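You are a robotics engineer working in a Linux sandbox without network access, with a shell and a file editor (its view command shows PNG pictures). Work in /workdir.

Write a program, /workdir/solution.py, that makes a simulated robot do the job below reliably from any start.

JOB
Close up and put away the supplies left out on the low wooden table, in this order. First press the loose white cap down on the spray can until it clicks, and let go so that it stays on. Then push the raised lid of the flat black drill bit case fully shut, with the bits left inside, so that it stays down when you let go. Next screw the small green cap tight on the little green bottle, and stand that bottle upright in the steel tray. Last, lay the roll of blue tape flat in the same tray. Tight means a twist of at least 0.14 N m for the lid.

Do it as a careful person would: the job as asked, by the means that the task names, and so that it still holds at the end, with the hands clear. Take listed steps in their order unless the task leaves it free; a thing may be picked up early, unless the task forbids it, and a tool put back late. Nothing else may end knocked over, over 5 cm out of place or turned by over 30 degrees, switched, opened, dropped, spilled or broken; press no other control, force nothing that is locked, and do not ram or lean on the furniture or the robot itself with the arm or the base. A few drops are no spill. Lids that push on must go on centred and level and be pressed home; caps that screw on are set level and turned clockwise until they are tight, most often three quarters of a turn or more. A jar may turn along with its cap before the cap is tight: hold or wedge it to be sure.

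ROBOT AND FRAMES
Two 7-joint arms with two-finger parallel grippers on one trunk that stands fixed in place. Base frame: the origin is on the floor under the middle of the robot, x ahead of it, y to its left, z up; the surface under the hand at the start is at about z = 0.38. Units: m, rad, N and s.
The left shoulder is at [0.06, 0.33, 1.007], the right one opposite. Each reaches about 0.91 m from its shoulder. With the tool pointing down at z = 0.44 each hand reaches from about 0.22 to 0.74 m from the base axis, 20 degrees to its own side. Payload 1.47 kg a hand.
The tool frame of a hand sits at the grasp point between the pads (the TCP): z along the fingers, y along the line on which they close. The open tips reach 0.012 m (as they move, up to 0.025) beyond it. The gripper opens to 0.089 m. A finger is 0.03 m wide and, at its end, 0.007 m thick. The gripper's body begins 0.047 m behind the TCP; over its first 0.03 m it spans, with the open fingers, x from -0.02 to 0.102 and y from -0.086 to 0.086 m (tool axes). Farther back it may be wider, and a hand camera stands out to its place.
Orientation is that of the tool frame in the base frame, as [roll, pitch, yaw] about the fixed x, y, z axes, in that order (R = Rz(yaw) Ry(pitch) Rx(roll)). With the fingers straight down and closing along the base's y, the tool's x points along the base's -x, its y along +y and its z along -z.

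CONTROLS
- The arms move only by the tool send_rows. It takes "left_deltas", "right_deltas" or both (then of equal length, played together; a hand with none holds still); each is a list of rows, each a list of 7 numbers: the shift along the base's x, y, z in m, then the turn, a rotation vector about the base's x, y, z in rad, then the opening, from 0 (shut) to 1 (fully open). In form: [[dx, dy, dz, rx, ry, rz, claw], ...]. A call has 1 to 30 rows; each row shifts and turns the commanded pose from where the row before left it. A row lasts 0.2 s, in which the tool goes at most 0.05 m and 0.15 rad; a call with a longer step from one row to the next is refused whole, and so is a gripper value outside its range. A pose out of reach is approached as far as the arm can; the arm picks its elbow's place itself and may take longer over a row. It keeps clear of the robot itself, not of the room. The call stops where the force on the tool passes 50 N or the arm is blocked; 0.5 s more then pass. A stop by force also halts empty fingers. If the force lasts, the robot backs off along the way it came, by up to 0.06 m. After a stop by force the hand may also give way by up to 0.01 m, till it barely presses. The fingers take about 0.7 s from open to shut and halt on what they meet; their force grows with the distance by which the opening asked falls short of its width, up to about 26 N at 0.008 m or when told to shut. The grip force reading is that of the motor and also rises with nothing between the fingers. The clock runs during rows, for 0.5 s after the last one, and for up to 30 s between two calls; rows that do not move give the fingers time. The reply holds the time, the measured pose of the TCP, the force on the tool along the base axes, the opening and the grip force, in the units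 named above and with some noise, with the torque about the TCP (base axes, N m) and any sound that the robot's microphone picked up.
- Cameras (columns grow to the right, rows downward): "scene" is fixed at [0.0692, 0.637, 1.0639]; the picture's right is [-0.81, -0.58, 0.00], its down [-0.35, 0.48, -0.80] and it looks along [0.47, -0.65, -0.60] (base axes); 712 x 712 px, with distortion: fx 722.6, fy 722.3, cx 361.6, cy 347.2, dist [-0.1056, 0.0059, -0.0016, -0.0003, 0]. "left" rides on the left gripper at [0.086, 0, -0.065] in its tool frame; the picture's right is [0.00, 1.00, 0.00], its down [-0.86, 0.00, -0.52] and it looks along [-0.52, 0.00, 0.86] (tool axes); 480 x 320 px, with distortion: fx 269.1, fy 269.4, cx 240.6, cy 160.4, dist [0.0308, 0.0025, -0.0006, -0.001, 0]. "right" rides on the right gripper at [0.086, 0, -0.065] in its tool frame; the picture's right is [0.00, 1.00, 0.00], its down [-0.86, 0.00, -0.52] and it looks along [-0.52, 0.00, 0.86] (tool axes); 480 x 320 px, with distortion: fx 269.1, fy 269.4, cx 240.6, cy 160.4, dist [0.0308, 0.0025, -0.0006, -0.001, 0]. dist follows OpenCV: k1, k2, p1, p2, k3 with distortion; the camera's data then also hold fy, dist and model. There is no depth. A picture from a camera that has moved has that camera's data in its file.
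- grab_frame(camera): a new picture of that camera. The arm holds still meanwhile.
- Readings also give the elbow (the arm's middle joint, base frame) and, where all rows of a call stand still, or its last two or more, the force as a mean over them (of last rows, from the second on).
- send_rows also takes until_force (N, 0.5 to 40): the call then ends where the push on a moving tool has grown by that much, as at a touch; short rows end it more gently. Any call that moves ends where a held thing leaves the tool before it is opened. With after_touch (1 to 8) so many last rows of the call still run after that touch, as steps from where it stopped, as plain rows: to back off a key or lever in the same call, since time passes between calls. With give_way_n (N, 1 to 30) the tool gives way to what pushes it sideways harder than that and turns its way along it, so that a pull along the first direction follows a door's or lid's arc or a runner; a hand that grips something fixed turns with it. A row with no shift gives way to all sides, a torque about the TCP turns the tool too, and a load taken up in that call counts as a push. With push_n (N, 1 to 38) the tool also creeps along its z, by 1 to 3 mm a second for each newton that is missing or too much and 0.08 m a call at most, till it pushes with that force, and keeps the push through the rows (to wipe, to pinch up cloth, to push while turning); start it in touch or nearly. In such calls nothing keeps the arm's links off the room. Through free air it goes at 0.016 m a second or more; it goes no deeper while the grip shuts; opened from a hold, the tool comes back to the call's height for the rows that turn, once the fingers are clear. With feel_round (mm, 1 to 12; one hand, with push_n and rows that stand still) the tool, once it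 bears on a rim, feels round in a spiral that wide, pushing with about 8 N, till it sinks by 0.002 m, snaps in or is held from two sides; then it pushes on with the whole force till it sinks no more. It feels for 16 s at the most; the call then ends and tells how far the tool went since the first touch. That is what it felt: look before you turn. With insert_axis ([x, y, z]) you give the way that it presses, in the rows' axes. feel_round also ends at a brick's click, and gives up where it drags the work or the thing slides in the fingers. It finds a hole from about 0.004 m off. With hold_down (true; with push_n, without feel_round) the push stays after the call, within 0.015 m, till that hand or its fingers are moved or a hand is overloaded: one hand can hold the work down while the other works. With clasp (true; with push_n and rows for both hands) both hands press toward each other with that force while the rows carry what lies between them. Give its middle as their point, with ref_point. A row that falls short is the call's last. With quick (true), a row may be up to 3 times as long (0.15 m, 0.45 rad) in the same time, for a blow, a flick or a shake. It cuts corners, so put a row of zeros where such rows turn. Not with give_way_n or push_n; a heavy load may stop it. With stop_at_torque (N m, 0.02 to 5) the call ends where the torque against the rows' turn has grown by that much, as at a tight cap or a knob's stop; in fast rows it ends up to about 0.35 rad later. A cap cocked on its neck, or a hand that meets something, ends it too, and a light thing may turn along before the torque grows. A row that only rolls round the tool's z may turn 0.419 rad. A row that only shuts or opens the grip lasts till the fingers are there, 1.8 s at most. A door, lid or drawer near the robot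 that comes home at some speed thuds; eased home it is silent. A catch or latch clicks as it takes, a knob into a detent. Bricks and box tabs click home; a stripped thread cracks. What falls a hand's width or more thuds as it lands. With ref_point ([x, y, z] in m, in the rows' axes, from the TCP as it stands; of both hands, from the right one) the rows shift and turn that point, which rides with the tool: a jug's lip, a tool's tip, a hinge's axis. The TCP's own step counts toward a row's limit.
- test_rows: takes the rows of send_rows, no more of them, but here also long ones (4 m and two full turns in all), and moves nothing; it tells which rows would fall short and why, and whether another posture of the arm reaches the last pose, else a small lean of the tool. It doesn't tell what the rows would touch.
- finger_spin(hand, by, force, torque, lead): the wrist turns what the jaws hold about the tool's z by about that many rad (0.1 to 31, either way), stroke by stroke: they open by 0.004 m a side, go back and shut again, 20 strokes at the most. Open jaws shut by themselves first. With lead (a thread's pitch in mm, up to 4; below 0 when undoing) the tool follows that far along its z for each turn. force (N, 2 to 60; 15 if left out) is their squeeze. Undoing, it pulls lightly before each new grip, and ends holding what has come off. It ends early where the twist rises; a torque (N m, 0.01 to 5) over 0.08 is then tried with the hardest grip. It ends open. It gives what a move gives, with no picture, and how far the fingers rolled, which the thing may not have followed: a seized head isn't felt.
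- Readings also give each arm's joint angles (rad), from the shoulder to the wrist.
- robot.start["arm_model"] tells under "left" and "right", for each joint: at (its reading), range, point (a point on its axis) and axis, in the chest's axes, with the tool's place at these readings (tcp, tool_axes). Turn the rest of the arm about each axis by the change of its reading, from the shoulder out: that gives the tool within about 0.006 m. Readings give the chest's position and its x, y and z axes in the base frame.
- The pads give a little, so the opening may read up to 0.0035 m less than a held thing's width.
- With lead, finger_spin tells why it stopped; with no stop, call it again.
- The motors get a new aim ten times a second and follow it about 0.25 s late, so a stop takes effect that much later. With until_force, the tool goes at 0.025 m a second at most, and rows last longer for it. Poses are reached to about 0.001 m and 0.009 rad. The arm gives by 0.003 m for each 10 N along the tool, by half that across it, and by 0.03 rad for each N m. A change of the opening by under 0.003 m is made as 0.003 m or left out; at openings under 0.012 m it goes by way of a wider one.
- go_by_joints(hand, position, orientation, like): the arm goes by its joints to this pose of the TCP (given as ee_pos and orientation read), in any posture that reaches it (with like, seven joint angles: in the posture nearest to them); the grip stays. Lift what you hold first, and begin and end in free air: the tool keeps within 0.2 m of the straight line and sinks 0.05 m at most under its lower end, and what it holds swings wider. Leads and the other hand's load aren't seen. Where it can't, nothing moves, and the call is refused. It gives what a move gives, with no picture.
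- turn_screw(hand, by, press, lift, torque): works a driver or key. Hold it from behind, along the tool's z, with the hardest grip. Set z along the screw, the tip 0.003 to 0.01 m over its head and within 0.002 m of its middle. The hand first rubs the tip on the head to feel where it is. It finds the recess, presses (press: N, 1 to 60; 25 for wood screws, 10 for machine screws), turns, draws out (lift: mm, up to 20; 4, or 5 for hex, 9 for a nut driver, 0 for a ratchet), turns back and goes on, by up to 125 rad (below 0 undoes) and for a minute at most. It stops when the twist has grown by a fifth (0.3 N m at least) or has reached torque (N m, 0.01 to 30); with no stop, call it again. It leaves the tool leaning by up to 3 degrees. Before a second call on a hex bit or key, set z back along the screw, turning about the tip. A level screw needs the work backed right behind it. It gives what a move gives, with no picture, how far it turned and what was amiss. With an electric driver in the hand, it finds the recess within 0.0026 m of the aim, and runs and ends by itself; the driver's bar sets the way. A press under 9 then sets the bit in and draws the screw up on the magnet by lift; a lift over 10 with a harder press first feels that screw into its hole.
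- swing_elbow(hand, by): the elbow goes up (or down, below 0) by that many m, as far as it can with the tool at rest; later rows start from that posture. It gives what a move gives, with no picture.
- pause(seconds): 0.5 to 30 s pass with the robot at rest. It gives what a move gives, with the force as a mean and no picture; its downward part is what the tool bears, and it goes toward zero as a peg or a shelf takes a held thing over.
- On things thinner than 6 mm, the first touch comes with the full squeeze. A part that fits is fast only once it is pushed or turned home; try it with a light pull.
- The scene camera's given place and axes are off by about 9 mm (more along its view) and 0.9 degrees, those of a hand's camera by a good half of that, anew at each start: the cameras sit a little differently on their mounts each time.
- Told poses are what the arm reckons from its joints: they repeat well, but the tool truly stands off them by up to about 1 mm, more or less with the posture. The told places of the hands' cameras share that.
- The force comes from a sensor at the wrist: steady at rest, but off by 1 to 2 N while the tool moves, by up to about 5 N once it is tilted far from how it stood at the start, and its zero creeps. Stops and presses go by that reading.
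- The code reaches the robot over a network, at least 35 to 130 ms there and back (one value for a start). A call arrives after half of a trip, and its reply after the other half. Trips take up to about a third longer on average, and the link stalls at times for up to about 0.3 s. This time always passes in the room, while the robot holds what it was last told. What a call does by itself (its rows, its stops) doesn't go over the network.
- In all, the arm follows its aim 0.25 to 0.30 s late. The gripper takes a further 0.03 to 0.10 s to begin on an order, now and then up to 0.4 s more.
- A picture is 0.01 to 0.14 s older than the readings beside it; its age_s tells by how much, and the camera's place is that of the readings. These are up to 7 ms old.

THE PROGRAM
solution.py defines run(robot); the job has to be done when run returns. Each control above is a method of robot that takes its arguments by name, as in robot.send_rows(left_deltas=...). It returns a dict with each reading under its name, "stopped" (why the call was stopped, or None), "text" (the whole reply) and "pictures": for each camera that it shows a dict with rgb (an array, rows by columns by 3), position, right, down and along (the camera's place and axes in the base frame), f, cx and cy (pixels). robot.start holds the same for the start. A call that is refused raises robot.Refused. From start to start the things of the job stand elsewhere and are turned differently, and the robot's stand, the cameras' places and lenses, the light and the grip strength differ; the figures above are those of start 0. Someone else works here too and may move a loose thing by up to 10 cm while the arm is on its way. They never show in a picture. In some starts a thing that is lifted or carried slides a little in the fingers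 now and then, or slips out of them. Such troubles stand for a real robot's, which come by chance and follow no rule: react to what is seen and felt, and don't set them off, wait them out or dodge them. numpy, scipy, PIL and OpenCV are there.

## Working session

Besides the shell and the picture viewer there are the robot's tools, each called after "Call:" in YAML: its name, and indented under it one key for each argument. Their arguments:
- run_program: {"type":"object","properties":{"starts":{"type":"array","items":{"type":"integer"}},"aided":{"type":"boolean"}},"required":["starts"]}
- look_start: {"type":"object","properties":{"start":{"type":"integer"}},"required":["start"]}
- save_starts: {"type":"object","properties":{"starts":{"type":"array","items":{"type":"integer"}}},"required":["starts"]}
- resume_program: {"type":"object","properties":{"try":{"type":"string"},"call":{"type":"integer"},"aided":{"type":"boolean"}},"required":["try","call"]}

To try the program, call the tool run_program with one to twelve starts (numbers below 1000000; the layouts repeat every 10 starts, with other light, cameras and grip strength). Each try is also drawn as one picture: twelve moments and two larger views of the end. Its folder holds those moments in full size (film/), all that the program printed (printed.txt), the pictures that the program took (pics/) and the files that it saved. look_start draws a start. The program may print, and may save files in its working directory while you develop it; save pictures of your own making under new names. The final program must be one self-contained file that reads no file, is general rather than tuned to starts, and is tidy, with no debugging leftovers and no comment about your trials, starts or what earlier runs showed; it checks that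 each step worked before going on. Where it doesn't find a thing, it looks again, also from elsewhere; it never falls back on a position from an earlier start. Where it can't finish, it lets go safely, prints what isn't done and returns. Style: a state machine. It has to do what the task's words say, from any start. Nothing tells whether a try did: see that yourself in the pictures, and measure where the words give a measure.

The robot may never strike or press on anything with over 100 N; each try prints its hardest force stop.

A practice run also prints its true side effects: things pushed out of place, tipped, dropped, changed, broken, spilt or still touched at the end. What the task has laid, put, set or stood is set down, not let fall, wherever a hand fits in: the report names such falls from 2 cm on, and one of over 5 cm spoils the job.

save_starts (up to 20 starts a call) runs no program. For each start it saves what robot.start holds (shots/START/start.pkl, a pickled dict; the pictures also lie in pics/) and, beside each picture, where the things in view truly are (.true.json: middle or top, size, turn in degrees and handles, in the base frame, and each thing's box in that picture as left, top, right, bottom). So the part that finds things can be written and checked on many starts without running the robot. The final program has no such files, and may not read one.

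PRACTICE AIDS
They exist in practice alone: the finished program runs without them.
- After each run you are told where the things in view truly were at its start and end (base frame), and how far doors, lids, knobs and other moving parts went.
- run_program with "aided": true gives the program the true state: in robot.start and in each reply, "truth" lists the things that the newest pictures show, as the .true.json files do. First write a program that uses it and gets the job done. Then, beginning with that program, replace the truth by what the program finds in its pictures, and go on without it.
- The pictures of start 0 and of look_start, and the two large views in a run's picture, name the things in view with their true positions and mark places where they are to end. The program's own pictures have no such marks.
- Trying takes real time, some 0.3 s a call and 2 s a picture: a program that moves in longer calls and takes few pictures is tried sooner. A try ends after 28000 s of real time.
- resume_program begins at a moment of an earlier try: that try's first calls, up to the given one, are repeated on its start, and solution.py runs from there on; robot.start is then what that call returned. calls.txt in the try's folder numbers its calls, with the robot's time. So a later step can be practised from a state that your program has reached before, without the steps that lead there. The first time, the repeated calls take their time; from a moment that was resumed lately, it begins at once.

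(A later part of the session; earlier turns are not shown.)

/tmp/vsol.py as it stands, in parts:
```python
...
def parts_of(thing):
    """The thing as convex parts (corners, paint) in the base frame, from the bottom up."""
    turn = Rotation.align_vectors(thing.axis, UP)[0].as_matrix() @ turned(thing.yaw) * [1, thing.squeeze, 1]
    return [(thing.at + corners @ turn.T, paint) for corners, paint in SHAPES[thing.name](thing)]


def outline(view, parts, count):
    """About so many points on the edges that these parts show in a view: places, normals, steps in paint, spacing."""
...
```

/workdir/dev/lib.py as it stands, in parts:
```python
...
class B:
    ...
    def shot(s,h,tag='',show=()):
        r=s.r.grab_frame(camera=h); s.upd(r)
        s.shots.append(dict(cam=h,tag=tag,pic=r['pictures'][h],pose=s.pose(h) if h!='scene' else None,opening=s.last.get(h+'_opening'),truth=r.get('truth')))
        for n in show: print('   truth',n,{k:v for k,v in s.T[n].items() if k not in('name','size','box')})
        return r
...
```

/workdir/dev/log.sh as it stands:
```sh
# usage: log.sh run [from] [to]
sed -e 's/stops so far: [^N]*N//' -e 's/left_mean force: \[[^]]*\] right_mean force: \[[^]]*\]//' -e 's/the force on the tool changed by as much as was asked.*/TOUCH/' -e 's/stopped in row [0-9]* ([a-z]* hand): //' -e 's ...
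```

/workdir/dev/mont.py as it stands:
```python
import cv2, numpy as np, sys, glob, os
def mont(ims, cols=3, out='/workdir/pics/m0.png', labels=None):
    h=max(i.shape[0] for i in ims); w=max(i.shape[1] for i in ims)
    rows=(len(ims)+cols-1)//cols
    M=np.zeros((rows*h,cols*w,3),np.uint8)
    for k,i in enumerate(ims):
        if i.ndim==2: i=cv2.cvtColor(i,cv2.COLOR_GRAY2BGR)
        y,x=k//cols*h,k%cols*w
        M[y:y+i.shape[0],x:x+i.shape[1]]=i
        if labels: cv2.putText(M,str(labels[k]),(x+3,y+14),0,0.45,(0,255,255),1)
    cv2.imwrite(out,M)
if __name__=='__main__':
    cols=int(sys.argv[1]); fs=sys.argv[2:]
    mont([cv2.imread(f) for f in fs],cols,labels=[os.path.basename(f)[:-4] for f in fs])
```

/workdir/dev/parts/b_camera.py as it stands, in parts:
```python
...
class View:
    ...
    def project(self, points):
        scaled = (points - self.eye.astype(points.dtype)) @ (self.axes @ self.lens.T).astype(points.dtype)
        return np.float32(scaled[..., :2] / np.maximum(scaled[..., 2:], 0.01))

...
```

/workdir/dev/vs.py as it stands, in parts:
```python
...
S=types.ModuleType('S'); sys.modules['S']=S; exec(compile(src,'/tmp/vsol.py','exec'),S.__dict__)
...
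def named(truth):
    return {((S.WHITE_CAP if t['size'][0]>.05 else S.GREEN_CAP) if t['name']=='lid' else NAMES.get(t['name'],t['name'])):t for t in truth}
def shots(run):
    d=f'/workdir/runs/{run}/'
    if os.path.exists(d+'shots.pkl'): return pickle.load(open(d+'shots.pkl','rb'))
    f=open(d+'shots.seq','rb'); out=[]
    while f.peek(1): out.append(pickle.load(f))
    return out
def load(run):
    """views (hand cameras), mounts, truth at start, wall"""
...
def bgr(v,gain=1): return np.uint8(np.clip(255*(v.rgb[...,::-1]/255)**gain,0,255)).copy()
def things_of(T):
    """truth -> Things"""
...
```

```bash
cd /workdir/dev; sed -n 298,405p parts/d_job.py; cat vs.py | head -80; cat v20.py; cat parts/z_dev.py
```

```text
                if -0.2 * load.width - 0.002 < width - load.width < 0.008 and self.lift(arm, replace(load, width=width)):
                    return arm
                arm.grip(load.width + 0.024)
            arm.go(moved(arm.aim, up=path[0, 2] - arm.aim[2]))
        raise Setback(f'the {name} cannot be gripped')

    def lift(self, arm, load):
        """Lifts what the fingers have shut on. Returns whether it came along; else it is back on the table."""
        thing, grasp = self.things.pop(load.name), arm.aim
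        arm.load = replace(load, foot=(thing.at - arm.pose[:3]) @ arm.axes * [1, 0, 1])
        self.sight.look(arm, resting=True)
        arm.go(moved(grasp, up=0.025))
        self.sight.look(arm)
        if arm.foot[2] - thing.at[2] > 0.017:
            return True
        arm.feel(grasp, force=3.0)
        self.things[load.name] = thing
        return False

    def lower(self, arm, point, yaw, clearance, base=None):
        """Lowers the load on a point, which may lie on another thing. Returns whether something bore it."""
        arm.settle(arm.load.pose_at(point + clearance * UP, yaw))
        view = self.sight.look(arm)
        if base:
            was = self.things[base].at
            if not self.sight.confirm(base, view):
                return False
            point = point + self.things[base].at - was
        arm.settle(arm.load.pose_at(point + clearance * UP, yaw))
        touched = arm.feel(arm.load.pose_at(point - 0.012 * UP, yaw), force=3.0)
        if abs(arm.foot[2] - point[2]) > 0.003:
            self.sight.look(arm)
        print('    lowered', touched, 'height %.1f' % (1000 * (arm.foot[2] - point[2])))  #DEV
        return touched

    def set_down(self, arm, path, base=None):
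        """Sets the load down at the end of a path, lets go and draws back. Returns whether it came down there."""
        load = arm.load
        point = path[-1, :3] + tool_axes(path[-1]) @ load.foot
        point[2] = TABLE + (TRAY_FLOOR[2] if base else 0.0)
        touched = self.lower(arm, point, path[-1, 3], 0.03, base)
        tips = spheres_at(arm.side, arm.pose, load.width)[0][:, 2].min() - 0.004
        if not touched or min(arm.foot[2], tips) - point[2] > 0.005:
            arm.go(moved(arm.aim, up=max(0.0, path[0, 2] - arm.aim[2])))
            return False
        self.things[load.name] = Thing(load.name, np.append(arm.foot[:2], point[2]), closed=load.closed)
        arm.grip(load.release)
        arm.go(moved(arm.aim, up=0.07))
        arm.grip(FULL)
        return True

    def table_options(self, arm, load, spots):
        return self.options(arm, self.placings(arm, load, spots, 0.03), load.release, load=load)

    def set_on_table(self, arm, spots):
        name = arm.load.name
        for _ in range(3):
            _, path = self.reach(self.table_options(arm, arm.load, spots), f'place for the {name}')
            if self.set_down(arm, path):
                if not self.sight.find(name, [self.sight.look(arm)]):
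                    raise Setback(f'the {name} does not stand where it was put')
                return
        raise Setback(f'the {name} cannot be set down')

    def shift(self, name, spots):
        """Moves a thing to one of these places on the table."""
        self.set_on_table(self.take(name, lambda arm, load: self.table_options(arm, load, spots)), spots)

    def free_spots(self, name, near, count=4):
        spots = self.room.spots(0.02)
        roomy = np.minimum(self.room.free_radius(spots, [name]) - RADIUS[name], 0.04)
        return spots[np.argsort(apart(spots, near) - 8 * roomy)[:count]]

    # -------------------------------------------------- states

    def survey(self):
        self.look_round()
        if ONLY_SURVEY: return State.END  #DEV
        return self.next_step()

    def can_options(self, arm, load):
        paths = self.placings(arm, load, self.things[CAN].at + CAP_SEAT[CAN] * UP, 0.06)
        return self.options(arm, paths, FULL, [CAN], load=load)

    def fetch_white_cap(self):
        self.take(WHITE_CAP, self.can_options)
        return State.FIT_WHITE_CAP

    def put_on(self, arm, body, plan, clearance, settle):
        """Lowers the cap in hand till it sits on its can or bottle; `settle` helps it if it stays too high."""
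        name = arm.load.name
        for _ in range(3):
            _, path = self.approach(body, plan)
            seat = TABLE + CAP_SEAT[body]
            if self.lower(arm, np.append(self.things[body].at[:2], seat), path[0, 3], clearance, body):
                if settle(arm.foot[2] - seat):
                    return
            arm.go(moved(arm.aim, up=max(0.0, path[0, 2] - arm.aim[2])))
        raise Setback(f'the {name} does not come down on the {body}')

    def fit_white_cap(self):
        arm = next(arm for arm in self.arms if arm.load)
        self.put_on(arm, CAN, lambda: self.can_options(arm, arm.load), 0.04, lambda height: abs(height) < 0.009)
        self.clicked = self.press(arm, 17.0, 0.014)
        arm.grip(FULL)
        self.things[CAN].closed = True
        arm.go(moved(arm.aim, up=0.07))
        if not self.sight.find(CAN, [self.sight.look(arm)]) or not self.things[CAN].closed:
"""dev helpers for vision"""
import pickle,sys,types,os,time,glob,numpy as np,cv2
from mont import mont
np.set_printoptions(precision=4,suppress=True,linewidth=200)
PARTS=[f for f in('a_head.py','b_camera.py','b_shapes.py','b_vision.py','c_motion.py','z_dev.py') if os.path.exists('/workdir/dev/parts/'+f)]
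src=''.join(open('/workdir/dev/parts/'+f).read() for f in PARTS)
open('/tmp/vsol.py','w').write(src)
S=types.ModuleType('S'); sys.modules['S']=S; exec(compile(src,'/tmp/vsol.py','exec'),S.__dict__)
NAMES={'spray can':S.CAN,'empty oil bottle':S.BOTTLE,'insulating tape':S.TAPE,'parts tray':S.TRAY,'drill bit case':S.CASE}
def named(truth):
    return {((S.WHITE_CAP if t['size'][0]>.05 else S.GREEN_CAP) if t['name']=='lid' else NAMES.get(t['name'],t['name'])):t for t in truth}
def shots(run):
    d=f'/workdir/runs/{run}/'
    if os.path.exists(d+'shots.pkl'): return pickle.load(open(d+'shots.pkl','rb'))
    f=open(d+'shots.seq','rb'); out=[]
    while f.peek(1): out.append(pickle.load(f))
    return out
def load(run):
    """views (hand cameras), mounts, truth at start, wall"""
    sh=shots(run); T={}
    if 'T' in sh[-1]: T=named(sh[-1]['T'].values()); sh=sh[:-1]
    else:
        for s in sh[:7][::-1]: T.update(named(s['truth'] or []))
    mounts={'left':np.zeros(6),'right':np.zeros(6)}; V=[]
    for s in sh:
        if s['cam']=='scene': continue
        v=S.View(s['pic'],mounts[s['cam']],S.finger_corners(np.array(s['pose'][0]),s['pose'][1],s.get('opening') or .0888)); v.shot=s; v.load=s.get('held') and S.Thing(**s['held']); v.cam=s['cam']; v.truth=named(s.get('truth') or []); V.append(v)
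    A=-0.579; wall=T and (A,0.604+(np.array(T['drill bit case lid']['pivot'][:2])-[0.538,0.06])@S.heading(np.array(A))[:2])
    return V,mounts,T,wall
def bgr(v,gain=1): return np.uint8(np.clip(255*(v.rgb[...,::-1]/255)**gain,0,255)).copy()
def things_of(T):
    """truth -> Things"""
    out={}
    for n,t in T.items():
        if n not in S.SHAPES: continue
        th=S.Thing(n,np.array([*t['centre'][:2],max(t['foot_top_z'][0],S.TABLE) if n not in(S.TRAY,S.CASE) else S.TABLE]))
        if n==S.TRAY: th.yaw=np.radians(t['yaw'])
        if n==S.CASE: th.yaw=np.radians(t['yaw']+90); th.lid=np.radians(T['drill bit case lid']['now']); th.closed=th.lid<.03
        out[n]=th
    for a,b in((S.CAN,S.WHITE_CAP),(S.BOTTLE,S.GREEN_CAP)):
        if a in out and b in out and S.apart(out[a].at,out[b].at)<.012 and abs(out[b].at[2]-out[a].at[2]-S.CAP_SEAT[a])<.006: out[a].closed=True; del out[b]
    return out
def job(run,cal=True):
    """calibrated views with cumulative truth things"""
    V,M,T,wall=load(run); f=f'/tmp/cal_{run}.pkl'
    if cal:
        if not os.path.exists(f):
            S.print=lambda *a:None
            S.calibrate([v for v in V if not v.shot.get('load')][:22],wall); pickle.dump(M,open(f,'wb')); del S.print
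        for k,m in pickle.load(open(f,'rb')).items(): M[k][:]=m
        for v in V: v.sway=np.zeros(6)
    C=dict(T)
    for v in V: C.update(v.truth); v.things=things_of(C); v.T=dict(C)
    return V,M,T,wall
def crop(v,things,size=300,pad=12,gain=.7,dots=True,centre=None):
    P=np.concatenate([c for c,_ in S.parts_of(things[0])]); px=v.project(P); lo,hi=np.maximum(px.min(0),0),np.minimum(px.max(0),[480,320]); c=(lo+hi)/2; h=max(hi-lo)/2+pad; k=size/2/h
    A=np.float32([[k,0,size/2-k*c[0]],[0,k,size/2-k*c[1]]]); im=cv2.warpAffine(bgr(v,gain),A,(size,size),flags=cv2.INTER_CUBIC)
    for th,col in zip(things,[(0,0,255),(0,255,255),(255,0,255)]*3):
        if dots:
            for q in v.project(S.outline(v,S.parts_of(th),110)[0]): cv2.circle(im,np.int32((A@[*q,1])*16),14,col,-1,cv2.LINE_AA,4)
    return im
JOBS=[f'021_start{k}' for k in (20,21,26,27,28,29)]+[f'020_start{k}' for k in (25,)]+[f'018_start{k}' for k in (22,23,24)]+[f'015_start{k}' for k in (0,1,2,3,4,6,7,8,9)]+['014_start5']
def others(v,n): return [t for k,t in v.things.items() if k not in(n,S.TRAY)]
from vs import *
run=sys.argv[1]; V,M,T,wall=load(run); ks=[int(x) for x in sys.argv[2:]]
mont([cv2.resize(bgr(V[k],.7),None,fx=1.3,fy=1.3) for k in ks],3,labels=[str(k) for k in ks])
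for k in ks: print(k,{n:(t['centre'],t.get('tilt')) for n,t in V[k].truth.items() if n in S.SHAPES or 'bolt' in n})


STD=('time','left_ee','left_ori','left_con','left_tor','left_ope','left_fin','left_joint ','left_elb','right_ee','right_ori','right_con','right_tor','right_ope','right_fin','right_joint ','right_elb','chest','left joints','right joints')
np.set_printoptions(precision=4, suppress=True, linewidth=200)
def trace(link, control, a):
    l = link.reply; h = a.get('hand') or ('left' if 'left_deltas' in a else 'right')
    extra = [x[:150] for x in l['text'].split('\n') if not x.startswith(STD + ('stops so', 'left_mean', 'right_mean'))]
    R = Rotation.from_euler('xyz', l[h+'_orientation']).as_matrix()
    print('   ', h[0], l['time'], l[h+'_ee_pos'], 'yaw %.2f tilt %.2f' % (np.arctan2(-R[0,1], R[1,1]), np.arccos(-R[2,2])), 'F', l[h+'_contact_force'], 'Tz', l[h+'_torque'][2], 'o', l[h+'_opening'], 'q', np.round(l[h+'_joint angles'], 1).tolist(), *extra)
ONLY_SURVEY = False
import pickle
SHOTS, TRUE = [], {}
TNAMES = {'spray can': CAN, 'empty oil bottle': BOTTLE, 'insulating tape': TAPE, 'parts tray': TRAY}
def record(sight, arm, r):
    SHOTS.append(dict(cam=arm.side, pic=r['pictures'][arm.side], truth=r.get('truth'), pose=(arm.pose[:3], arm.axes), opening=float(arm.read('opening')), load=arm.load and arm.load.name, held=arm.load and vars(arm.load.held(arm)), tag='', mount=sight.mounts[arm.side].copy(), known={n: dict(vars(t)) for n, t in sight.things.items()}))
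    pickle.dump(SHOTS[-1], open('shots.seq', 'ab'))
    print('    look', len(SHOTS) - 1)
    for t in r.get('truth') or []:
        n = (WHITE_CAP if max(t['size']) > 0.04 else GREEN_CAP) if t['name'] == 'lid' else TNAMES.get(t['name'], t['name'])
        if n in RADIUS and n in TRUE and (apart(t['centre'], TRUE[n]['centre']) > 0.004 and not (arm.load and arm.load.name == n) or abs(t['tilt'] - TRUE[n]['tilt']) > 1): print('    truth', n, t['centre'], 'tilt', t['tilt'])
        TRUE[n] = t
def report(sight, views, best, scores, reach):
    t = TRUE.get(best.name)
    print('    SEE', best.name, 'reach', reach, best.at, 'yaw %.2f' % best.yaw * (best.name in (CASE, TRAY)), 'closed' * best.closed, np.round(scores, 2), '' if t is None else 'err %s' % np.round(1000 * (best.at - t['centre'])[:2], 1))
def report_load(sight, arm, view, seen):
    held = view.load; t = TRUE.get(held.name); R = turned(arm.pose[3])
    print('    HELD', held.name, *(['unseen'] if not seen else ['%.2f' % seen.score, np.round(1000 * (seen.at - held.at) @ R, 1), 'lean %.2f' % (seen.axis @ R[:, 0])]), '' if t is None else 'true %s tilt %s' % (np.round(1000 * (t['centre'] - held.at - UP * t['size'][2] / 2) @ R, 1), t['tilt']))
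```

```bash
cd /workdir/dev; sh log.sh 036_start71 50 135 2>&1 | cut -c1-200 | head -100
```

```text
50 SEE green cap reach 0.65 [0.5694 0.2491 0.38  ]   [0.78] err [-0.6 -0.9]
51 SEE white cap reach 0.65 [ 0.283  -0.1697  0.38  ]   [0.69] err [3.  0.3]
52 bolts [ 3.2882 16.5982] [0.2751 0.7839]
53 fetch white cap
54 grasp left 0.15 cost 3.35 yaws -1.05 -0.3 (np.float64(0.0),array([ 0.8, 1.5, 0.2, 0.9,-0.4, 0.7,-2.4]))
55 grasp left 0.3 cost 3.70 yaws 4.2 4.8 (np.float64(0.12),array([ 1. , 1.4,-0.2, 1. , 0.7, 0.5, 2. ]))
56 grasp left 0.45 cost 4.01 yaws 3.6 4.8 (np.float64(0.28),array([0.8,1.4,0. ,1.1,0.8,0.4,1.8]))
57 grasp left 0.6 cost 4.20 yaws 3.6 4.8 (np.float64(0.23),array([0.7,1.4,0.2,1.2,0.9,0.2,1.5]))
58 grasp right 0.0 cost 2.03 yaws -1.35 0.0 None
59 grasp right 0.15 cost 1.43 yaws -2.25 -0.6 None
60 grasp right 0.3 cost 1.63 yaws -2.55 -0.45 None
61 grasp right 0.45 cost 1.98 yaws -2.7 -0.45 (np.float64(0.16),array([ 0.2, 1. , 0.1, 2. ,-2. , 0.4,-0.5]))
62 grasp right 0.6 cost 2.36 yaws -2.85 -0.45 (np.float64(0.2),array([ 0.2, 1. , 0.1, 2. ,-2.1, 0.6,-0.3]))
63 try right cost 2.96 [ 0.283  -0.1697  0.418  -2.7     0.45  ]
64 r 81.8 [0.2819,-0.17,0.6405] yaw -2.70 tilt 0.45 F [0.2,0.4,-0.6] Tz 0.01 o 0.0887 q [0.1,0.6,0.4,2.5,-0.4,0.6,0.4]
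65 r 83.2 [0.2819,-0.1703,0.4879] yaw -2.70 tilt 0.45 F [0.1,0.3,-0.3] Tz 0.01 o 0.0887 q [0.2,1.1,0.2,2.2,-0.6,0.4,0.5]
66 look 8
67 SEE white cap reach 0.012 [ 0.2822 -0.1695  0.38  ]   [0.47] err [2.2 0.5]
68 r 85.6 [0.2808,-0.1697,0.4531] yaw -2.70 tilt 0.45 F [0.1,0.4,-0.5] Tz 0.02 o 0.0887 q [0.3,1.2,0.2,2.1,-0.6,0.3,0.5]
69 look 9
70 SEE white cap reach 0.008 [ 0.2845 -0.168   0.38  ]   [0.4] err [4.5 2. ]
71 r 88.0 [0.2834,-0.1688,0.4181] yaw -2.70 tilt 0.45 F [0.1,0.3,-0.6] Tz 0.02 o 0.0887 q [0.3,1.4,0.2,2.0,-0.6,0.3,0.5]
72 look 10
73 SEE white cap reach 0.008 [ 0.2922 -0.1691  0.38  ]   [0.39] err [12.2  0.9]
74 r 89.3 [0.284,-0.1693,0.4884] yaw -2.70 tilt 0.45 F [0.4,0.4,-0.5] Tz 0.01 o 0.0887 q [0.3,1.1,0.2,2.2,-0.6,0.4,0.5]
75 grasp left 0.15 cost 3.31 yaws -1.05 -0.3 (np.float64(0.0),array([ 0.8, 1.5, 0.2, 0.9,-0.4, 0.7,-2.4]))
76 grasp left 0.3 cost 3.67 yaws 4.2 4.8 (np.float64(0.12),array([ 1. , 1.4,-0.2, 1. , 0.7, 0.5, 2. ]))
77 grasp left 0.45 cost 3.96 yaws 3.6 4.8 (np.float64(0.28),array([0.8,1.4,0. ,1.1,0.8,0.4,1.8]))
78 grasp left 0.6 cost 4.17 yaws 3.6 4.8 (np.float64(0.23),array([0.7,1.4,0.2,1.2,0.9,0.2,1.5]))
79 grasp right 0.0 cost 2.01 yaws -1.95 -1.05 None
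80 grasp right 0.15 cost 1.40 yaws -2.4 -1.05 None
81 grasp right 0.3 cost 1.59 yaws -2.55 -0.9 None
82 grasp right 0.45 cost 1.92 yaws -2.7 -0.9 (np.float64(0.34),array([ 0.2, 1. , 0.2, 1.9,-1.5, 0.5,-0.5]))
83 grasp right 0.6 cost 2.30 yaws -2.85 -0.9 (np.float64(0.37),array([ 0.2, 1. , 0.2, 1.9,-1.6, 0.7,-0.4]))
84 try right cost 2.44 [ 0.2845 -0.168   0.418  -2.7     0.45  ]
85 look 11
86 SEE white cap reach 0.012 [ 0.2833 -0.1679  0.38  ]   [0.5] err [3.3 2.1]
87 r 92.3 [0.2831,-0.1686,0.4524] yaw -2.70 tilt 0.45 F [0.1,0.3,-0.5] Tz 0.02 o 0.0887 q [0.3,1.3,0.2,2.1,-0.6,0.3,0.5]
88 look 12
89 SEE white cap reach 0.008 [ 0.2842 -0.1676  0.38  ]   [0.37] err [4.2 2.4]
90 r 94.7 [0.2834,-0.1688,0.4181] yaw -2.70 tilt 0.45 F [0.2,0.3,-0.4] Tz 0.01 o 0.0887 q [0.3,1.4,0.1,2.0,-0.6,0.3,0.5]
91 look 13
92 SEE white cap reach 0.008 [ 0.2903 -0.1697  0.38  ]   [0.4] err [10.3  0.3]
93 r 96.1 [0.2841,-0.1693,0.4875] yaw -2.70 tilt 0.45 F [0.4,0.3,-0.5] Tz 0.01 o 0.0887 q [0.2,1.1,0.2,2.1,-0.6,0.4,0.5]
94 grasp left 0.15 cost 3.31 yaws -1.05 -0.3 (np.float64(0.0),array([ 0.8, 1.5, 0.2, 0.9,-0.4, 0.7,-2.4]))
95 grasp left 0.3 cost 3.66 yaws 4.2 4.8 (np.float64(0.12),array([ 1. , 1.4,-0.2, 1. , 0.7, 0.5, 2. ]))
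96 grasp left 0.45 cost 3.95 yaws 3.6 4.8 (np.float64(0.28),array([0.8,1.4,0. ,1.1,0.8,0.4,1.8]))
97 grasp left 0.6 cost 4.17 yaws 3.6 4.8 (np.float64(0.23),array([0.7,1.4,0.2,1.2,0.9,0.2,1.5]))
98 grasp right 0.0 cost 2.02 yaws -1.95 -1.05 None
99 grasp right 0.15 cost 1.41 yaws -2.4 -1.05 None
100 grasp right 0.3 cost 1.59 yaws -2.55 -0.9 None
101 grasp right 0.45 cost 1.93 yaws -2.7 -0.9 (np.float64(0.34),array([ 0.2, 1. , 0.2, 1.9,-1.5, 0.6,-0.5]))
102 grasp right 0.6 cost 2.31 yaws -2.85 -0.9 (np.float64(0.38),array([ 0.2, 1. , 0.2, 1.9,-1.6, 0.7,-0.4]))
103 try right cost 2.46 [ 0.2842 -0.1676  0.418  -2.7     0.45  ]
104 look 14
105 SEE white cap reach 0.012 [ 0.2832 -0.1682  0.38  ]   [0.51] err [3.2 1.8]
106 r 99.0 [0.2827,-0.1697,0.452] yaw -2.70 tilt 0.45 F [0.2,0.4,-0.4] Tz 0.02 o 0.0887 q [0.3,1.3,0.2,2.1,-0.6,0.4,0.5]
107 look 15
108 SEE white cap reach 0.008 [ 0.2847 -0.1675  0.38  ]   [0.38] err [4.7 2.5]
109 r 101.5 [0.2843,-0.1683,0.4173] yaw -2.70 tilt 0.45 F [0.3,0.4,-0.4] Tz 0.02 o 0.0887 q [0.3,1.4,0.2,1.9,-0.6,0.3,0.5]
110 look 16
111 SEE white cap reach 0.008 [ 0.2895 -0.1696  0.38  ]   [0.4] err [9.5 0.4]
112 r 102.5 [0.2891,-0.1704,0.4177] yaw -2.70 tilt 0.45 F [0.1,0.3,-0.4] Tz 0.01 o 0.0887 q [0.3,1.4,0.2,1.9,-0.6,0.4,0.5]
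113 r 104.2 [0.2894,-0.1701,0.4181] yaw -2.70 tilt 0.45 F [-0.6,1.2,3.2] Tz 0.02 o 0.0589 q [0.3,1.4,0.2,1.9,-0.6,0.4,0.5]
114 look 17
115 HELD white cap 0.39 [-4.4 -0.3  0. ] lean -0.00 true [ 9.6 -0.   0.5] tilt 0
116 r 105.4 [0.2895,-0.1712,0.4419] yaw -2.70 tilt 0.45 F [-0.1,0.2,-0.5] Tz 0.01 o 0.0589 q [0.3,1.3,0.2,2.0,-0.6,0.4,0.5]
117 look 18
118 HELD white cap 0.40 [ 0.  -0.5 -0.3] lean -0.00 true [14.1  0.2  0.7] tilt 0
119 fit white cap
120 try right cost 0.87 [ 0.5231 -0.2046  0.5654 -0.75    0.45  ]
121 r 109.3 [0.2888,-0.1708,0.6223] yaw -2.70 tilt 0.45 F [0.3,0.4,-0.7] Tz 0.01 o 0.0589 q [0.1,0.7,0.4,2.4,-0.5,0.6,0.5]
122 r 113.3 [0.5215,-0.2065,0.6239] yaw -0.75 tilt 0.45 F [-0.2,0.4,0.2] Tz -0.02 o 0.0589 q [0.1,0.8,0.2,2.1,-1.6,0.5,-0.7]
123 look 19
124 HELD white cap 0.39 [ 2.1 -1.   0.3] lean 0.00 true [13.5 -0.3 -0.1] tilt 0
125 SEE spray can reach 0.012 [ 0.5202 -0.2025  0.38  ]   [0.61 1.   0.5 ] err [2.2 0.5]
126 r 114.5 [0.5232,-0.2052,0.6034] yaw -0.76 tilt 0.45 F [0.0,0.7,0.1] Tz -0.05 o 0.0589 q [0.1,0.8,0.2,2.0,-1.6,0.5,-0.6]
127 r 115.3 [0.5223,-0.2037,0.6047] yaw -0.76 tilt 0.45 F [-0.1,0.2,0.1] Tz -0.02 o 0.0615 q [0.1,0.8,0.2,2.0,-1.6,0.5,-0.6]
128 look 20
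129 HELD white cap 0.37 [0.  0.3 0.2] lean 0.00 true [11.4  1.  -0.2] tilt 0
130 SEE spray can reach 0.008 [ 0.5197 -0.202   0.38  ]   [0.59 1.   0.78] err [1.7 1. ]
131 r 116.4 [0.5223,-0.2037,0.6047] yaw -0.76 tilt 0.45 F [-0.1,0.2,0.3] Tz -0.02 o 0.0661 q [0.1,0.8,0.2,2.0,-1.6,0.5,-0.6]
132 r 118.7 [0.5217,-0.2022,0.5758] yaw -0.76 tilt 0.45 F [-1.4,1.2,2.2] Tz -0.03 o 0.0661 q [0.2,0.9,0.2,2.0,-1.6,0.5,-0.6] TOUCH
133 look 21
134 HELD white cap 0.26 [-0.   0.1  0.3] lean 0.00 true [10.8  0.8  0.5] tilt 1
135 lowered True height 11.3
```

```bash
cd /workdir/dev; cat > v21.py <<'E'
from vs import *
run=sys.argv[1]; name={'white':S.WHITE_CAP,'green':S.GREEN_CAP,'can':S.CAN,'bottle':S.BOTTLE,'tape':S.TAPE,'tray':S.TRAY,'case':S.CASE}[sys.argv[2]]
V,M,T,wall=load(run); ks=[int(x) for x in sys.argv[3:]]
ims=[];C=dict(T)
for k,v in enumerate(V):
    C.update(v.truth)
    if k not in ks: continue
    M[v.cam][:]=v.shot['mount']; v.sway=np.zeros(6)
    th=things_of(C).get(name)
    im=cv2.resize(bgr(v,.8),None,fx=1.3,fy=1.3)
    if th is not None:
        if v.load and v.load.name==name: th.squeeze=v.load.squeeze; th.yaw=v.load.yaw
        for q in v.project(S.outline(v,S.parts_of(th),70)[0]): cv2.circle(im,np.int32((q+.5)*1.3*16-8),18,(0,0,255),-1,cv2.LINE_AA,4)
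    ims.append(im)
mont(ims,3 if len(ims)>4 else 2,labels=[str(k) for k in ks])
E
python3 v21.py 036_start71 white 8 9 10 17 18 20 2>&1 | head; cat parts/b_camera.py
```

```text
# ---------------------------------------------------------------- cameras

EDGE, FINE, COARSE = 0.03, 0.7, 2.0
TINTS = np.float32([[1 / 3, 1 / 3, 1 / 3], [-0.5, 1, -0.5], [-1, 0, 1]])


class View:
    """A hand camera's picture. `mount` says how far that camera truly sits from its told place.

    `tints` holds brightness, greenness and blueness, `edges` the doubled direction of each edge,
    and `clear` the pixels that the fingers leave free.
    """

    def __init__(self, picture, mount, fingers, load=None):
        self.lens = np.array([[picture['f'], 0, picture['cx']], [0, picture['fy'], picture['cy']], [0, 0, 1]])
        self.told = np.array(picture['position']), np.array([picture[k] for k in ('right', 'down', 'along')]).T
        self.mount, self.sway, self.load = mount, np.zeros(6), load
        rgb, inside = (cv2.undistort(image.astype(np.float32), self.lens, np.array(picture['dist']))
                       for image in (picture['rgb'], np.ones(picture['rgb'].shape[:2])))
        self.rgb = rgb  #DEV
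        self.tints = np.log(cv2.GaussianBlur(rgb, (0, 0), 0.7) + 12) @ TINTS.T
        self.clear = cv2.erode(np.float32(inside > 0.99), np.ones((5, 5)), borderValue=0)
        for corners in fingers:
            self.hide(self.clear, corners, 0.0)
        gx, gy = (cv2.Sobel(self.tints, -1, *order, scale=1 / 8) for order in ((1, 0), (0, 1)))
        edges = np.stack([gx * gx - gy * gy, 2 * gx * gy], -1).sum(2) / ((gx * gx + gy * gy).sum(2)[..., None] + EDGE ** 2)
        self.edges = {blur: cv2.GaussianBlur(edges, (0, 0), blur) for blur in (FINE, COARSE)}

    @property
    def eye(self):
        return self.told[0] + self.told[1] @ (self.mount + self.sway)[:3]

    @property
    def axes(self):
        return self.told[1] @ Rotation.from_rotvec((self.mount + self.sway)[3:]).as_matrix()

    def project(self, points):
        scaled = (points - self.eye.astype(points.dtype)) @ (self.axes @ self.lens.T).astype(points.dtype)
        return np.float32(scaled[..., :2] / np.maximum(scaled[..., 2:], 0.01))

    def hide(self, mask, corners, value):
        """Marks what a convex body with these corners covers."""
        corners = corners[(corners - self.eye) @ self.axes[:, 2] > 0.01]
        if len(corners):
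            hull = cv2.convexHull(np.int32(self.project(corners)))
            cv2.fillConvexPoly(mask, hull, value)
            cv2.polylines(mask, [hull], True, value, 4)

    def shift_on_table(self, points):
        """How the points seen on the table move (x, y) with each of the six errors of the camera's place."""
        rays = points - self.eye
        moves = np.concatenate([np.broadcast_to(self.axes.T, (len(rays), 3, 3)), np.cross(self.axes.T, rays[:, None])], 1)
        return np.swapaxes(moves - moves[..., 2:] * (rays / rays[:, 2:])[:, None], 1, 2)[:, :2]


def sample(image, pixels):
    """The picture's values at pixels (an array of any shape); zero outside it."""
    flat = pixels.reshape(-1, 2)
    rows = np.pad(flat, ((0, 1024 - len(flat) % 1024), (0, 0))).reshape(-1, 1024, 2)
    values = cv2.remap(image, rows, None, cv2.INTER_LINEAR)
    return values.reshape(-1, *image.shape[2:])[:len(flat)].reshape(pixels.shape[:-1] + image.shape[2:])


def table_map(step):
    """Points on the plane of the table top, all over the arms' reach."""
    x, y = np.meshgrid(np.arange(0.1, 0.9, step), np.arange(-0.7, 0.7, step))
    return np.stack([x, y, np.full_like(x, TABLE)], -1).astype(np.float32)


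def wall_line(views):
    """The heading and the distance of the wall: it looks bluer than the table that stands against it."""
    offsets, best = np.arange(0.35, 0.95, 0.003), (0.0, None)
    for yaw in np.arange(-1.4, 1.4, 0.01):
        points = np.float32(grid(offsets, np.linspace(-0.6, 0.6, 61), [TABLE]) @ turned(yaw).T).reshape(len(offsets), -1, 3)
        fit = 0.0
        for view in views:
            pixels = view.project(points)
            blue, clear = sample(view.tints, pixels)[..., 2], sample(view.clear, pixels)
            step = 2 * (blue[5:-3] - blue[3:-5]) + blue[8:] - blue[:-8]
            fit = fit + np.sum(np.tanh(step / 0.4) * clear[8:] * clear[:-8], 1)
        best = max(best, (fit.max(), (yaw, offsets[fit.argmax() + 4] + WALL_GAP)), key=lambda item: item[0])
    print('    wall', best)  #DEV
    return best[1] if best[0] > 8 * len(views) else None


def grain_matches(views, wall, reach):
    """Patches of the table top that two views both show: (views, place, shift, how sharply it is told)."""
    step, half = 0.00125, 14
    points, maps = table_map(step), []
    for view in views:
        pixels = view.project(points)
        grey = sample(view.tints, pixels)[..., 0]
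        detail = cv2.GaussianBlur(grey, (0, 0), 1.0) - cv2.GaussianBlur(grey, (0, 0), 3.5)
        detail /= np.sqrt(cv2.GaussianBlur(detail ** 2, (0, 0), 4.0) + 0.01 ** 2)
        usable = (sample(view.clear, pixels) > 0.9) & (apart(points, view.eye) < 1.3 * (view.eye[2] - TABLE))
        usable &= np.abs(points @ heading(wall[0]) - wall[1] + TABLE_DEPTH / 2) < TABLE_DEPTH / 2 + 0.01
        maps.append((detail, cv2.erode(np.uint8(usable), np.ones((2 * half + 7,) * 2), borderValue=0)))
    matches, wide = [], half + reach
    for (a, (first, in_first)), (b, (second, in_second)) in itertools.combinations(enumerate(maps), 2):
        for i, j in wide + 20 * np.argwhere((in_first & in_second)[wide:-wide:20, wide:-wide:20]):
            fit = cv2.matchTemplate(second[i - wide:i + wide, j - wide:j + wide],
                                    first[i - half:i + half, j - half:j + half], cv2.TM_CCOEFF_NORMED)
            row, column = np.unravel_index(fit[1:-1, 1:-1].argmax(), (2 * reach - 1,) * 2)
            top = fit[row:row + 3, column:column + 3]
            cross = (top[0, 2] + top[2, 0] - top[0, 0] - top[2, 2]) / 4
            bend = [[-np.diff(top[1], 2)[0], cross], [cross, -np.diff(top[:, 1], 2)[0]]]
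            if top[1, 1] > 0.6 and top.argmax() == 4 and np.linalg.det(bend) > 0:
                fine = np.linalg.solve(bend, [top[1, 2] - top[1, 0], top[2, 1] - top[0, 1]]) / 2
                shift = step * (np.array([column, row]) + 1 - reach + np.clip(fine, -1, 1))
                matches.append((a, b, points[i, j], shift, np.linalg.cholesky(bend).T / (step * np.sqrt(1.05 - top[1, 1]))))
    return [np.array(column) for column in zip(*matches)]


def calibrate(views, wall):
    """Corrects the cameras' mounts so that the grain of the table top falls together in all views."""
    count = len(views)
    shared = np.kron([[a.mount is b.mount for b in views] for a in views], np.diag([0.003 ** 2] * 3 + [0.006 ** 2] * 3))
    spread = shared + np.kron(np.eye(count), np.diag([0.0004 ** 2] * 3 + [0.0006 ** 2] * 3))
    for reach, scales in ((16, (12, 8, 5, 3, 2, 1, 1)), (5, (2, 1, 0.5, 0.5)), (3, (0.5, 0.5))):
        matches = grain_matches(views, wall, reach)
        if not matches:
            return
        first, second, places, shifts, sharpness = matches
        slopes = np.zeros((len(places), 2, count, 6))
        for k, view in enumerate(views):
            slopes[:, :, k] = (1.0 * (first == k) - (second == k))[:, None, None] * view.shift_on_table(places)
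        slopes = sharpness @ slopes.reshape(len(places), 2, -1)
        errors = np.concatenate([view.mount + view.sway for view in views])
        wanted = (sharpness @ shifts[..., None])[..., 0] + slopes @ errors
        for scale in scales:
            weights = 1 / (1 + np.sum((wanted - slopes @ errors) ** 2, 1) / scale ** 2) ** 2
            weighed = (slopes * weights[:, None, None]).reshape(-1, 6 * count).T / scale ** 2
            errors = np.linalg.solve(weighed @ slopes.reshape(-1, 6 * count) + np.linalg.inv(spread), weighed @ wanted.ravel())
        print('    calibrate', len(places), 'good %.0f' % weights.sum(), 'median %.2f' % np.median(np.linalg.norm(wanted - slopes @ errors, axis=1)))  #DEV
        for view, mount, error in zip(views, (shared @ np.linalg.solve(spread, errors)).reshape(-1, 6), errors.reshape(-1, 6)):
            view.mount[:], view.sway = mount, error - mount


def finger_corners(position, axes, width):
    """The corners of two boxes round each finger, in the base frame."""
    tip, pad = tip_length(width), width / 2
    boxes = [grid([-0.017, 0.017], [pad - 0.002, pad + 0.011], [tip + 0.002, tip - 0.06]),
             grid([-0.02, 0.02], [pad - 0.002, pad + 0.03], [tip - 0.032, tip - 0.07])]
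    return [position + (box * [1, side, 1]) @ axes.T for box in boxes for side in (-1, 1)]
```

View /workdir/pics/m0.png

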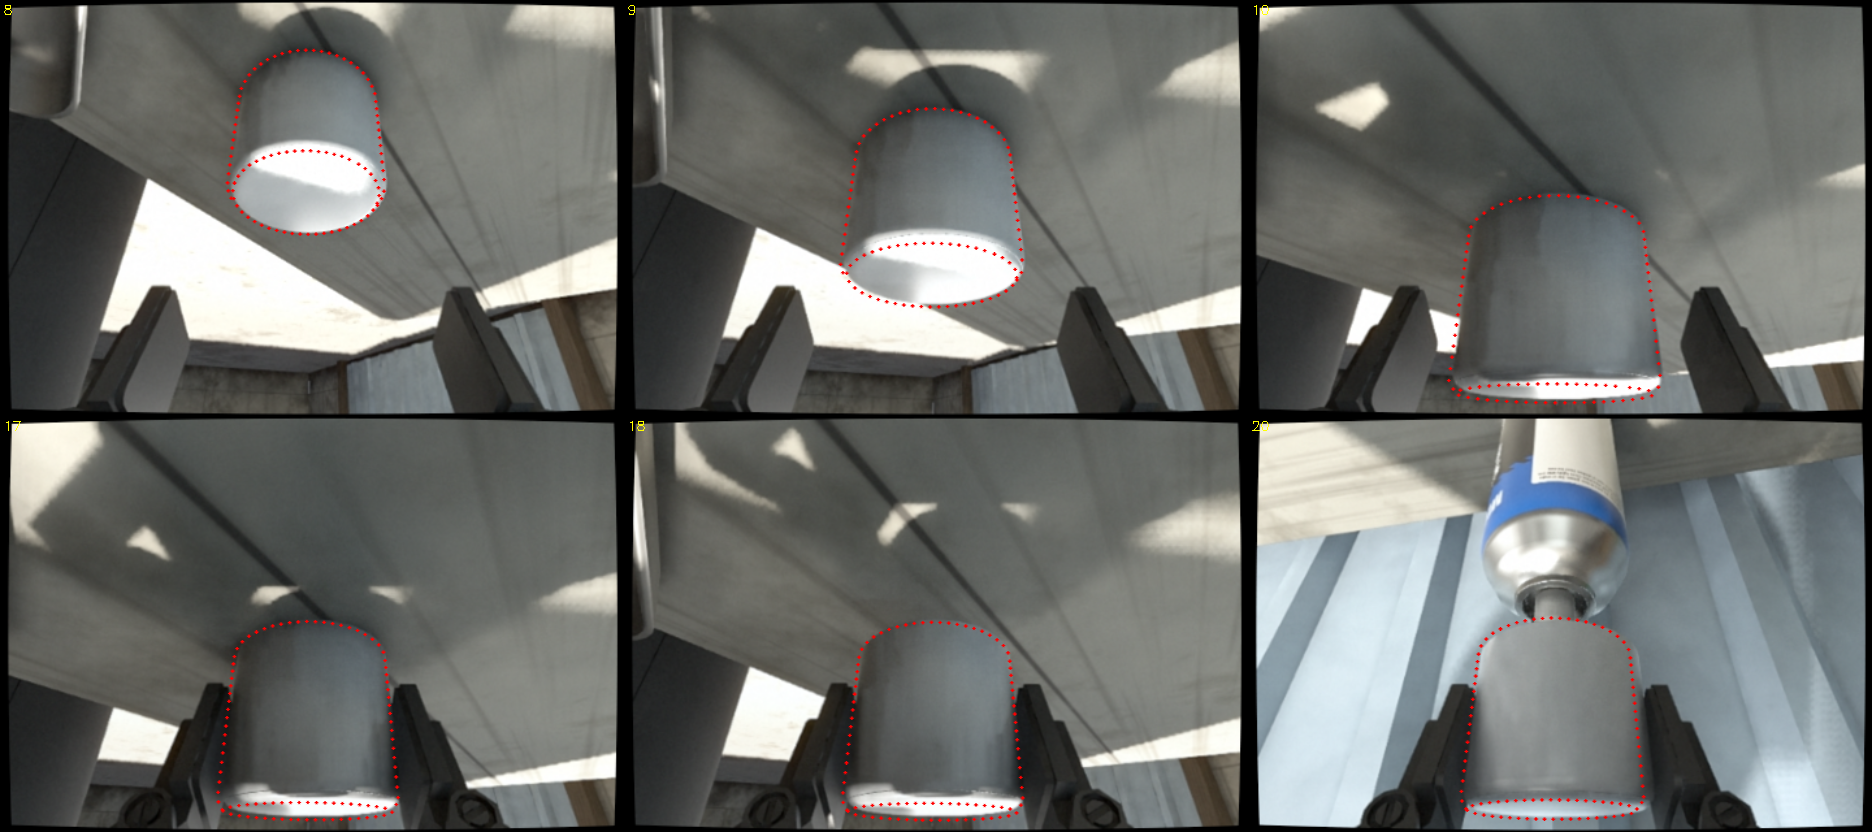

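```bash
cd /workdir/dev; cat > v22.py <<'E'
from vs import *
import re
# collect white cap views (standing on table, not held) from aided vision runs
D=[]
for run in sorted(os.path.basename(d) for p in('025','026','027','036') for d in glob.glob(f'/workdir/runs/{p}_start*')):
    try: sh=shots(run)
    except Exception as e: print(run,e); continue
    C={}; seq=[]
    for k,s in enumerate(sh):
        C.update(named(s['truth'] or []))
        if s['load']==S.WHITE_CAP or seq or (S.WHITE_CAP in s['known'] and k>=8):
            if S.WHITE_CAP not in s['known'] and s['load']!=S.WHITE_CAP: break
            seq.append(dict(s,k=k,T=dict(C)))
    D.append((run,seq))
    print(run,[(s['k'],'H' if s['load'] else round(s['pose'][0][2],2)) for s in seq][:12],'tilt %.2f'%np.arccos(-seq[0]['pose'][1][2,2]))
pickle.dump(D,open('/tmp/white.pkl','wb'))
E
python3 v22.py 2>&1 | cut -c1-170 | head -50
```

```text
025_start40 [(8, np.float64(0.42)), (9, 'H'), (10, 'H'), (11, 'H'), (12, 'H')] tilt 0.15
025_start41 [(8, np.float64(0.42)), (9, 'H'), (10, 'H'), (11, 'H'), (12, 'H')] tilt 0.45
025_start42 [(8, np.float64(0.42)), (9, 'H'), (10, 'H'), (11, 'H'), (12, 'H'), (13, 'H')] tilt 0.01
025_start44 [(8, np.float64(0.42)), (9, 'H'), (10, 'H'), (11, 'H'), (12, 'H')] tilt 0.60
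025_start45 [(8, np.float64(0.42)), (9, np.float64(0.49)), (10, np.float64(0.45)), (11, np.float64(0.42)), (12, 'H'), (13, 'H'), (14, 'H'), (15, 'H')] tilt 0.30
025_start47 [(8, np.float64(0.42)), (9, 'H'), (10, 'H'), (11, 'H'), (12, 'H')] tilt 0.00
025_start48 [(8, np.float64(0.42)), (9, 'H'), (10, 'H'), (11, 'H'), (12, 'H')] tilt 0.30
025_start49 [(8, np.float64(0.42)), (9, 'H'), (10, 'H'), (11, 'H'), (12, 'H')] tilt 0.46
026_start43 [(8, np.float64(0.42)), (9, 'H'), (10, 'H'), (11, 'H'), (12, 'H')] tilt 0.15
026_start46 [(8, np.float64(0.42)), (9, 'H'), (10, 'H'), (11, 'H'), (12, 'H')] tilt 0.15
026_start50 [(8, np.float64(0.42)), (9, 'H'), (10, 'H'), (11, 'H'), (12, 'H')] tilt 0.15
026_start51 [(8, np.float64(0.42)), (9, 'H'), (10, 'H'), (11, 'H'), (12, 'H')] tilt 0.45
026_start52 [(8, np.float64(0.74)), (9, np.float64(0.74)), (10, np.float64(0.74)), (11, np.float64(0.74)), (12, np.float64(0.49)), (13, np.float64(0.45)), (14, np.float64
026_start53 [(8, np.float64(0.42)), (9, 'H'), (10, 'H'), (11, 'H'), (12, 'H')] tilt 0.15
026_start54 [(8, np.float64(0.42)), (9, 'H'), (10, 'H'), (11, 'H'), (12, 'H')] tilt 0.30
026_start55 [(8, np.float64(0.42)), (9, 'H'), (10, 'H'), (11, 'H'), (12, 'H')] tilt 0.15
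026_start56 [(8, np.float64(0.42)), (9, 'H'), (10, 'H'), (11, 'H'), (12, 'H')] tilt 0.15
026_start57 [(8, np.float64(0.42)), (9, 'H'), (10, 'H'), (11, 'H'), (12, 'H')] tilt 0.00
026_start58 [(8, np.float64(0.42)), (9, 'H'), (10, 'H'), (11, 'H'), (12, 'H')] tilt 0.15
026_start59 [(8, np.float64(0.42)), (9, 'H'), (10, 'H'), (11, 'H'), (12, 'H')] tilt 0.46
027_start46 [(8, np.float64(0.49)), (9, np.float64(0.45)), (10, np.float64(0.42)), (11, 'H'), (12, 'H'), (13, 'H'), (14, 'H')] tilt 0.16
027_start52 [(8, np.float64(0.49)), (9, np.float64(0.45)), (10, np.float64(0.42)), (11, 'H'), (12, 'H'), (13, 'H'), (14, 'H')] tilt 0.00
027_start53 [(8, np.float64(0.49)), (9, np.float64(0.45)), (10, np.float64(0.42)), (11, 'H'), (12, 'H'), (13, 'H'), (14, 'H')] tilt 0.15
027_start60 [(8, np.float64(0.49)), (9, np.float64(0.45)), (10, np.float64(0.42)), (11, 'H'), (12, 'H'), (13, 'H'), (14, 'H')] tilt 0.15
027_start61 [(8, np.float64(0.49)), (9, np.float64(0.45)), (10, np.float64(0.42)), (11, 'H'), (12, 'H'), (13, 'H'), (14, 'H')] tilt 0.46
027_start62 [(8, np.float64(0.49)), (9, np.float64(0.45)), (10, np.float64(0.42)), (11, 'H'), (12, 'H'), (13, 'H'), (14, 'H')] tilt 0.00
027_start63 [(8, np.float64(0.49)), (9, np.float64(0.45)), (10, np.float64(0.42)), (11, 'H'), (12, 'H'), (13, 'H'), (14, 'H')] tilt 0.16
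027_start64 [(8, np.float64(0.49)), (9, np.float64(0.45)), (10, np.float64(0.42)), (11, 'H'), (12, 'H'), (13, 'H'), (14, 'H')] tilt 0.30
027_start65 [(8, np.float64(0.49)), (9, np.float64(0.45)), (10, np.float64(0.42)), (11, 'H'), (12, 'H'), (13, 'H'), (14, 'H')] tilt 0.30
027_start67 [(8, np.float64(0.49)), (9, np.float64(0.45)), (10, np.float64(0.42)), (11, 'H'), (12, 'H'), (13, 'H'), (14, 'H')] tilt 0.30
027_start68 [(8, np.float64(0.49)), (9, np.float64(0.45)), (10, np.float64(0.42)), (11, 'H'), (12, 'H'), (13, 'H'), (14, 'H')] tilt 0.30
027_start69 [(8, np.float64(0.49)), (9, np.float64(0.45)), (10, np.float64(0.42)), (11, 'H'), (12, 'H'), (13, 'H'), (14, 'H')] tilt 0.45
036_start46 [(8, np.float64(0.49)), (9, np.float64(0.45)), (10, np.float64(0.42)), (11, 'H'), (12, 'H'), (13, 'H'), (14, 'H')] tilt 0.15
036_start66 [(8, np.float64(0.49)), (9, np.float64(0.45)), (10, np.float64(0.42)), (11, 'H'), (12, 'H'), (13, 'H'), (14, 'H')] tilt 0.15
036_start70 [(8, np.float64(0.49)), (9, np.float64(0.45)), (10, np.float64(0.42)), (11, 'H'), (12, 'H'), (13, 'H'), (14, 'H')] tilt 0.15
036_start71 [(8, np.float64(0.49)), (9, np.float64(0.45)), (10, np.float64(0.42)), (11, np.float64(0.49)), (12, np.float64(0.45)), (13, np.float64(0.42)), (14, np.float64
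036_start72 [(8, np.float64(0.49)), (9, np.float64(0.45)), (10, np.float64(0.42)), (11, 'H'), (12, 'H'), (13, 'H'), (14, 'H')] tilt 0.00
036_start73 [(8, np.float64(0.49)), (9, np.float64(0.45)), (10, np.float64(0.42)), (11, 'H'), (12, 'H'), (13, 'H'), (14, 'H')] tilt 0.15
036_start74 [(8, np.float64(0.49)), (9, np.float64(0.45)), (10, np.float64(0.42)), (11, 'H'), (12, 'H'), (13, 'H'), (14, 'H')] tilt 0.30
036_start75 [(8, np.float64(0.49)), (9, np.float64(0.45)), (10, np.float64(0.42)), (11, 'H'), (12, 'H'), (13, 'H'), (14, 'H')] tilt 0.30
036_start76 [(8, np.float64(0.49)), (9, np.float64(0.45)), (10, np.float64(0.42)), (11, 'H'), (12, 'H'), (13, 'H'), (14, 'H')] tilt 0.16
036_start77 [(8, np.float64(0.49)), (9, np.float64(0.45)), (10, np.float64(0.42)), (11, 'H'), (12, 'H'), (13, 'H'), (14, 'H')] tilt 0.30
036_start78 [(8, np.float64(0.49)), (9, np.float64(0.45)), (10, np.float64(0.42)), (11, 'H'), (12, 'H'), (13, 'H'), (14, 'H')] tilt 0.31
036_start79 [(8, np.float64(0.49)), (9, np.float64(0.45)), (10, np.float64(0.42)), (11, 'H'), (12, 'H'), (13, 'H'), (14, 'H')] tilt 0.46
```

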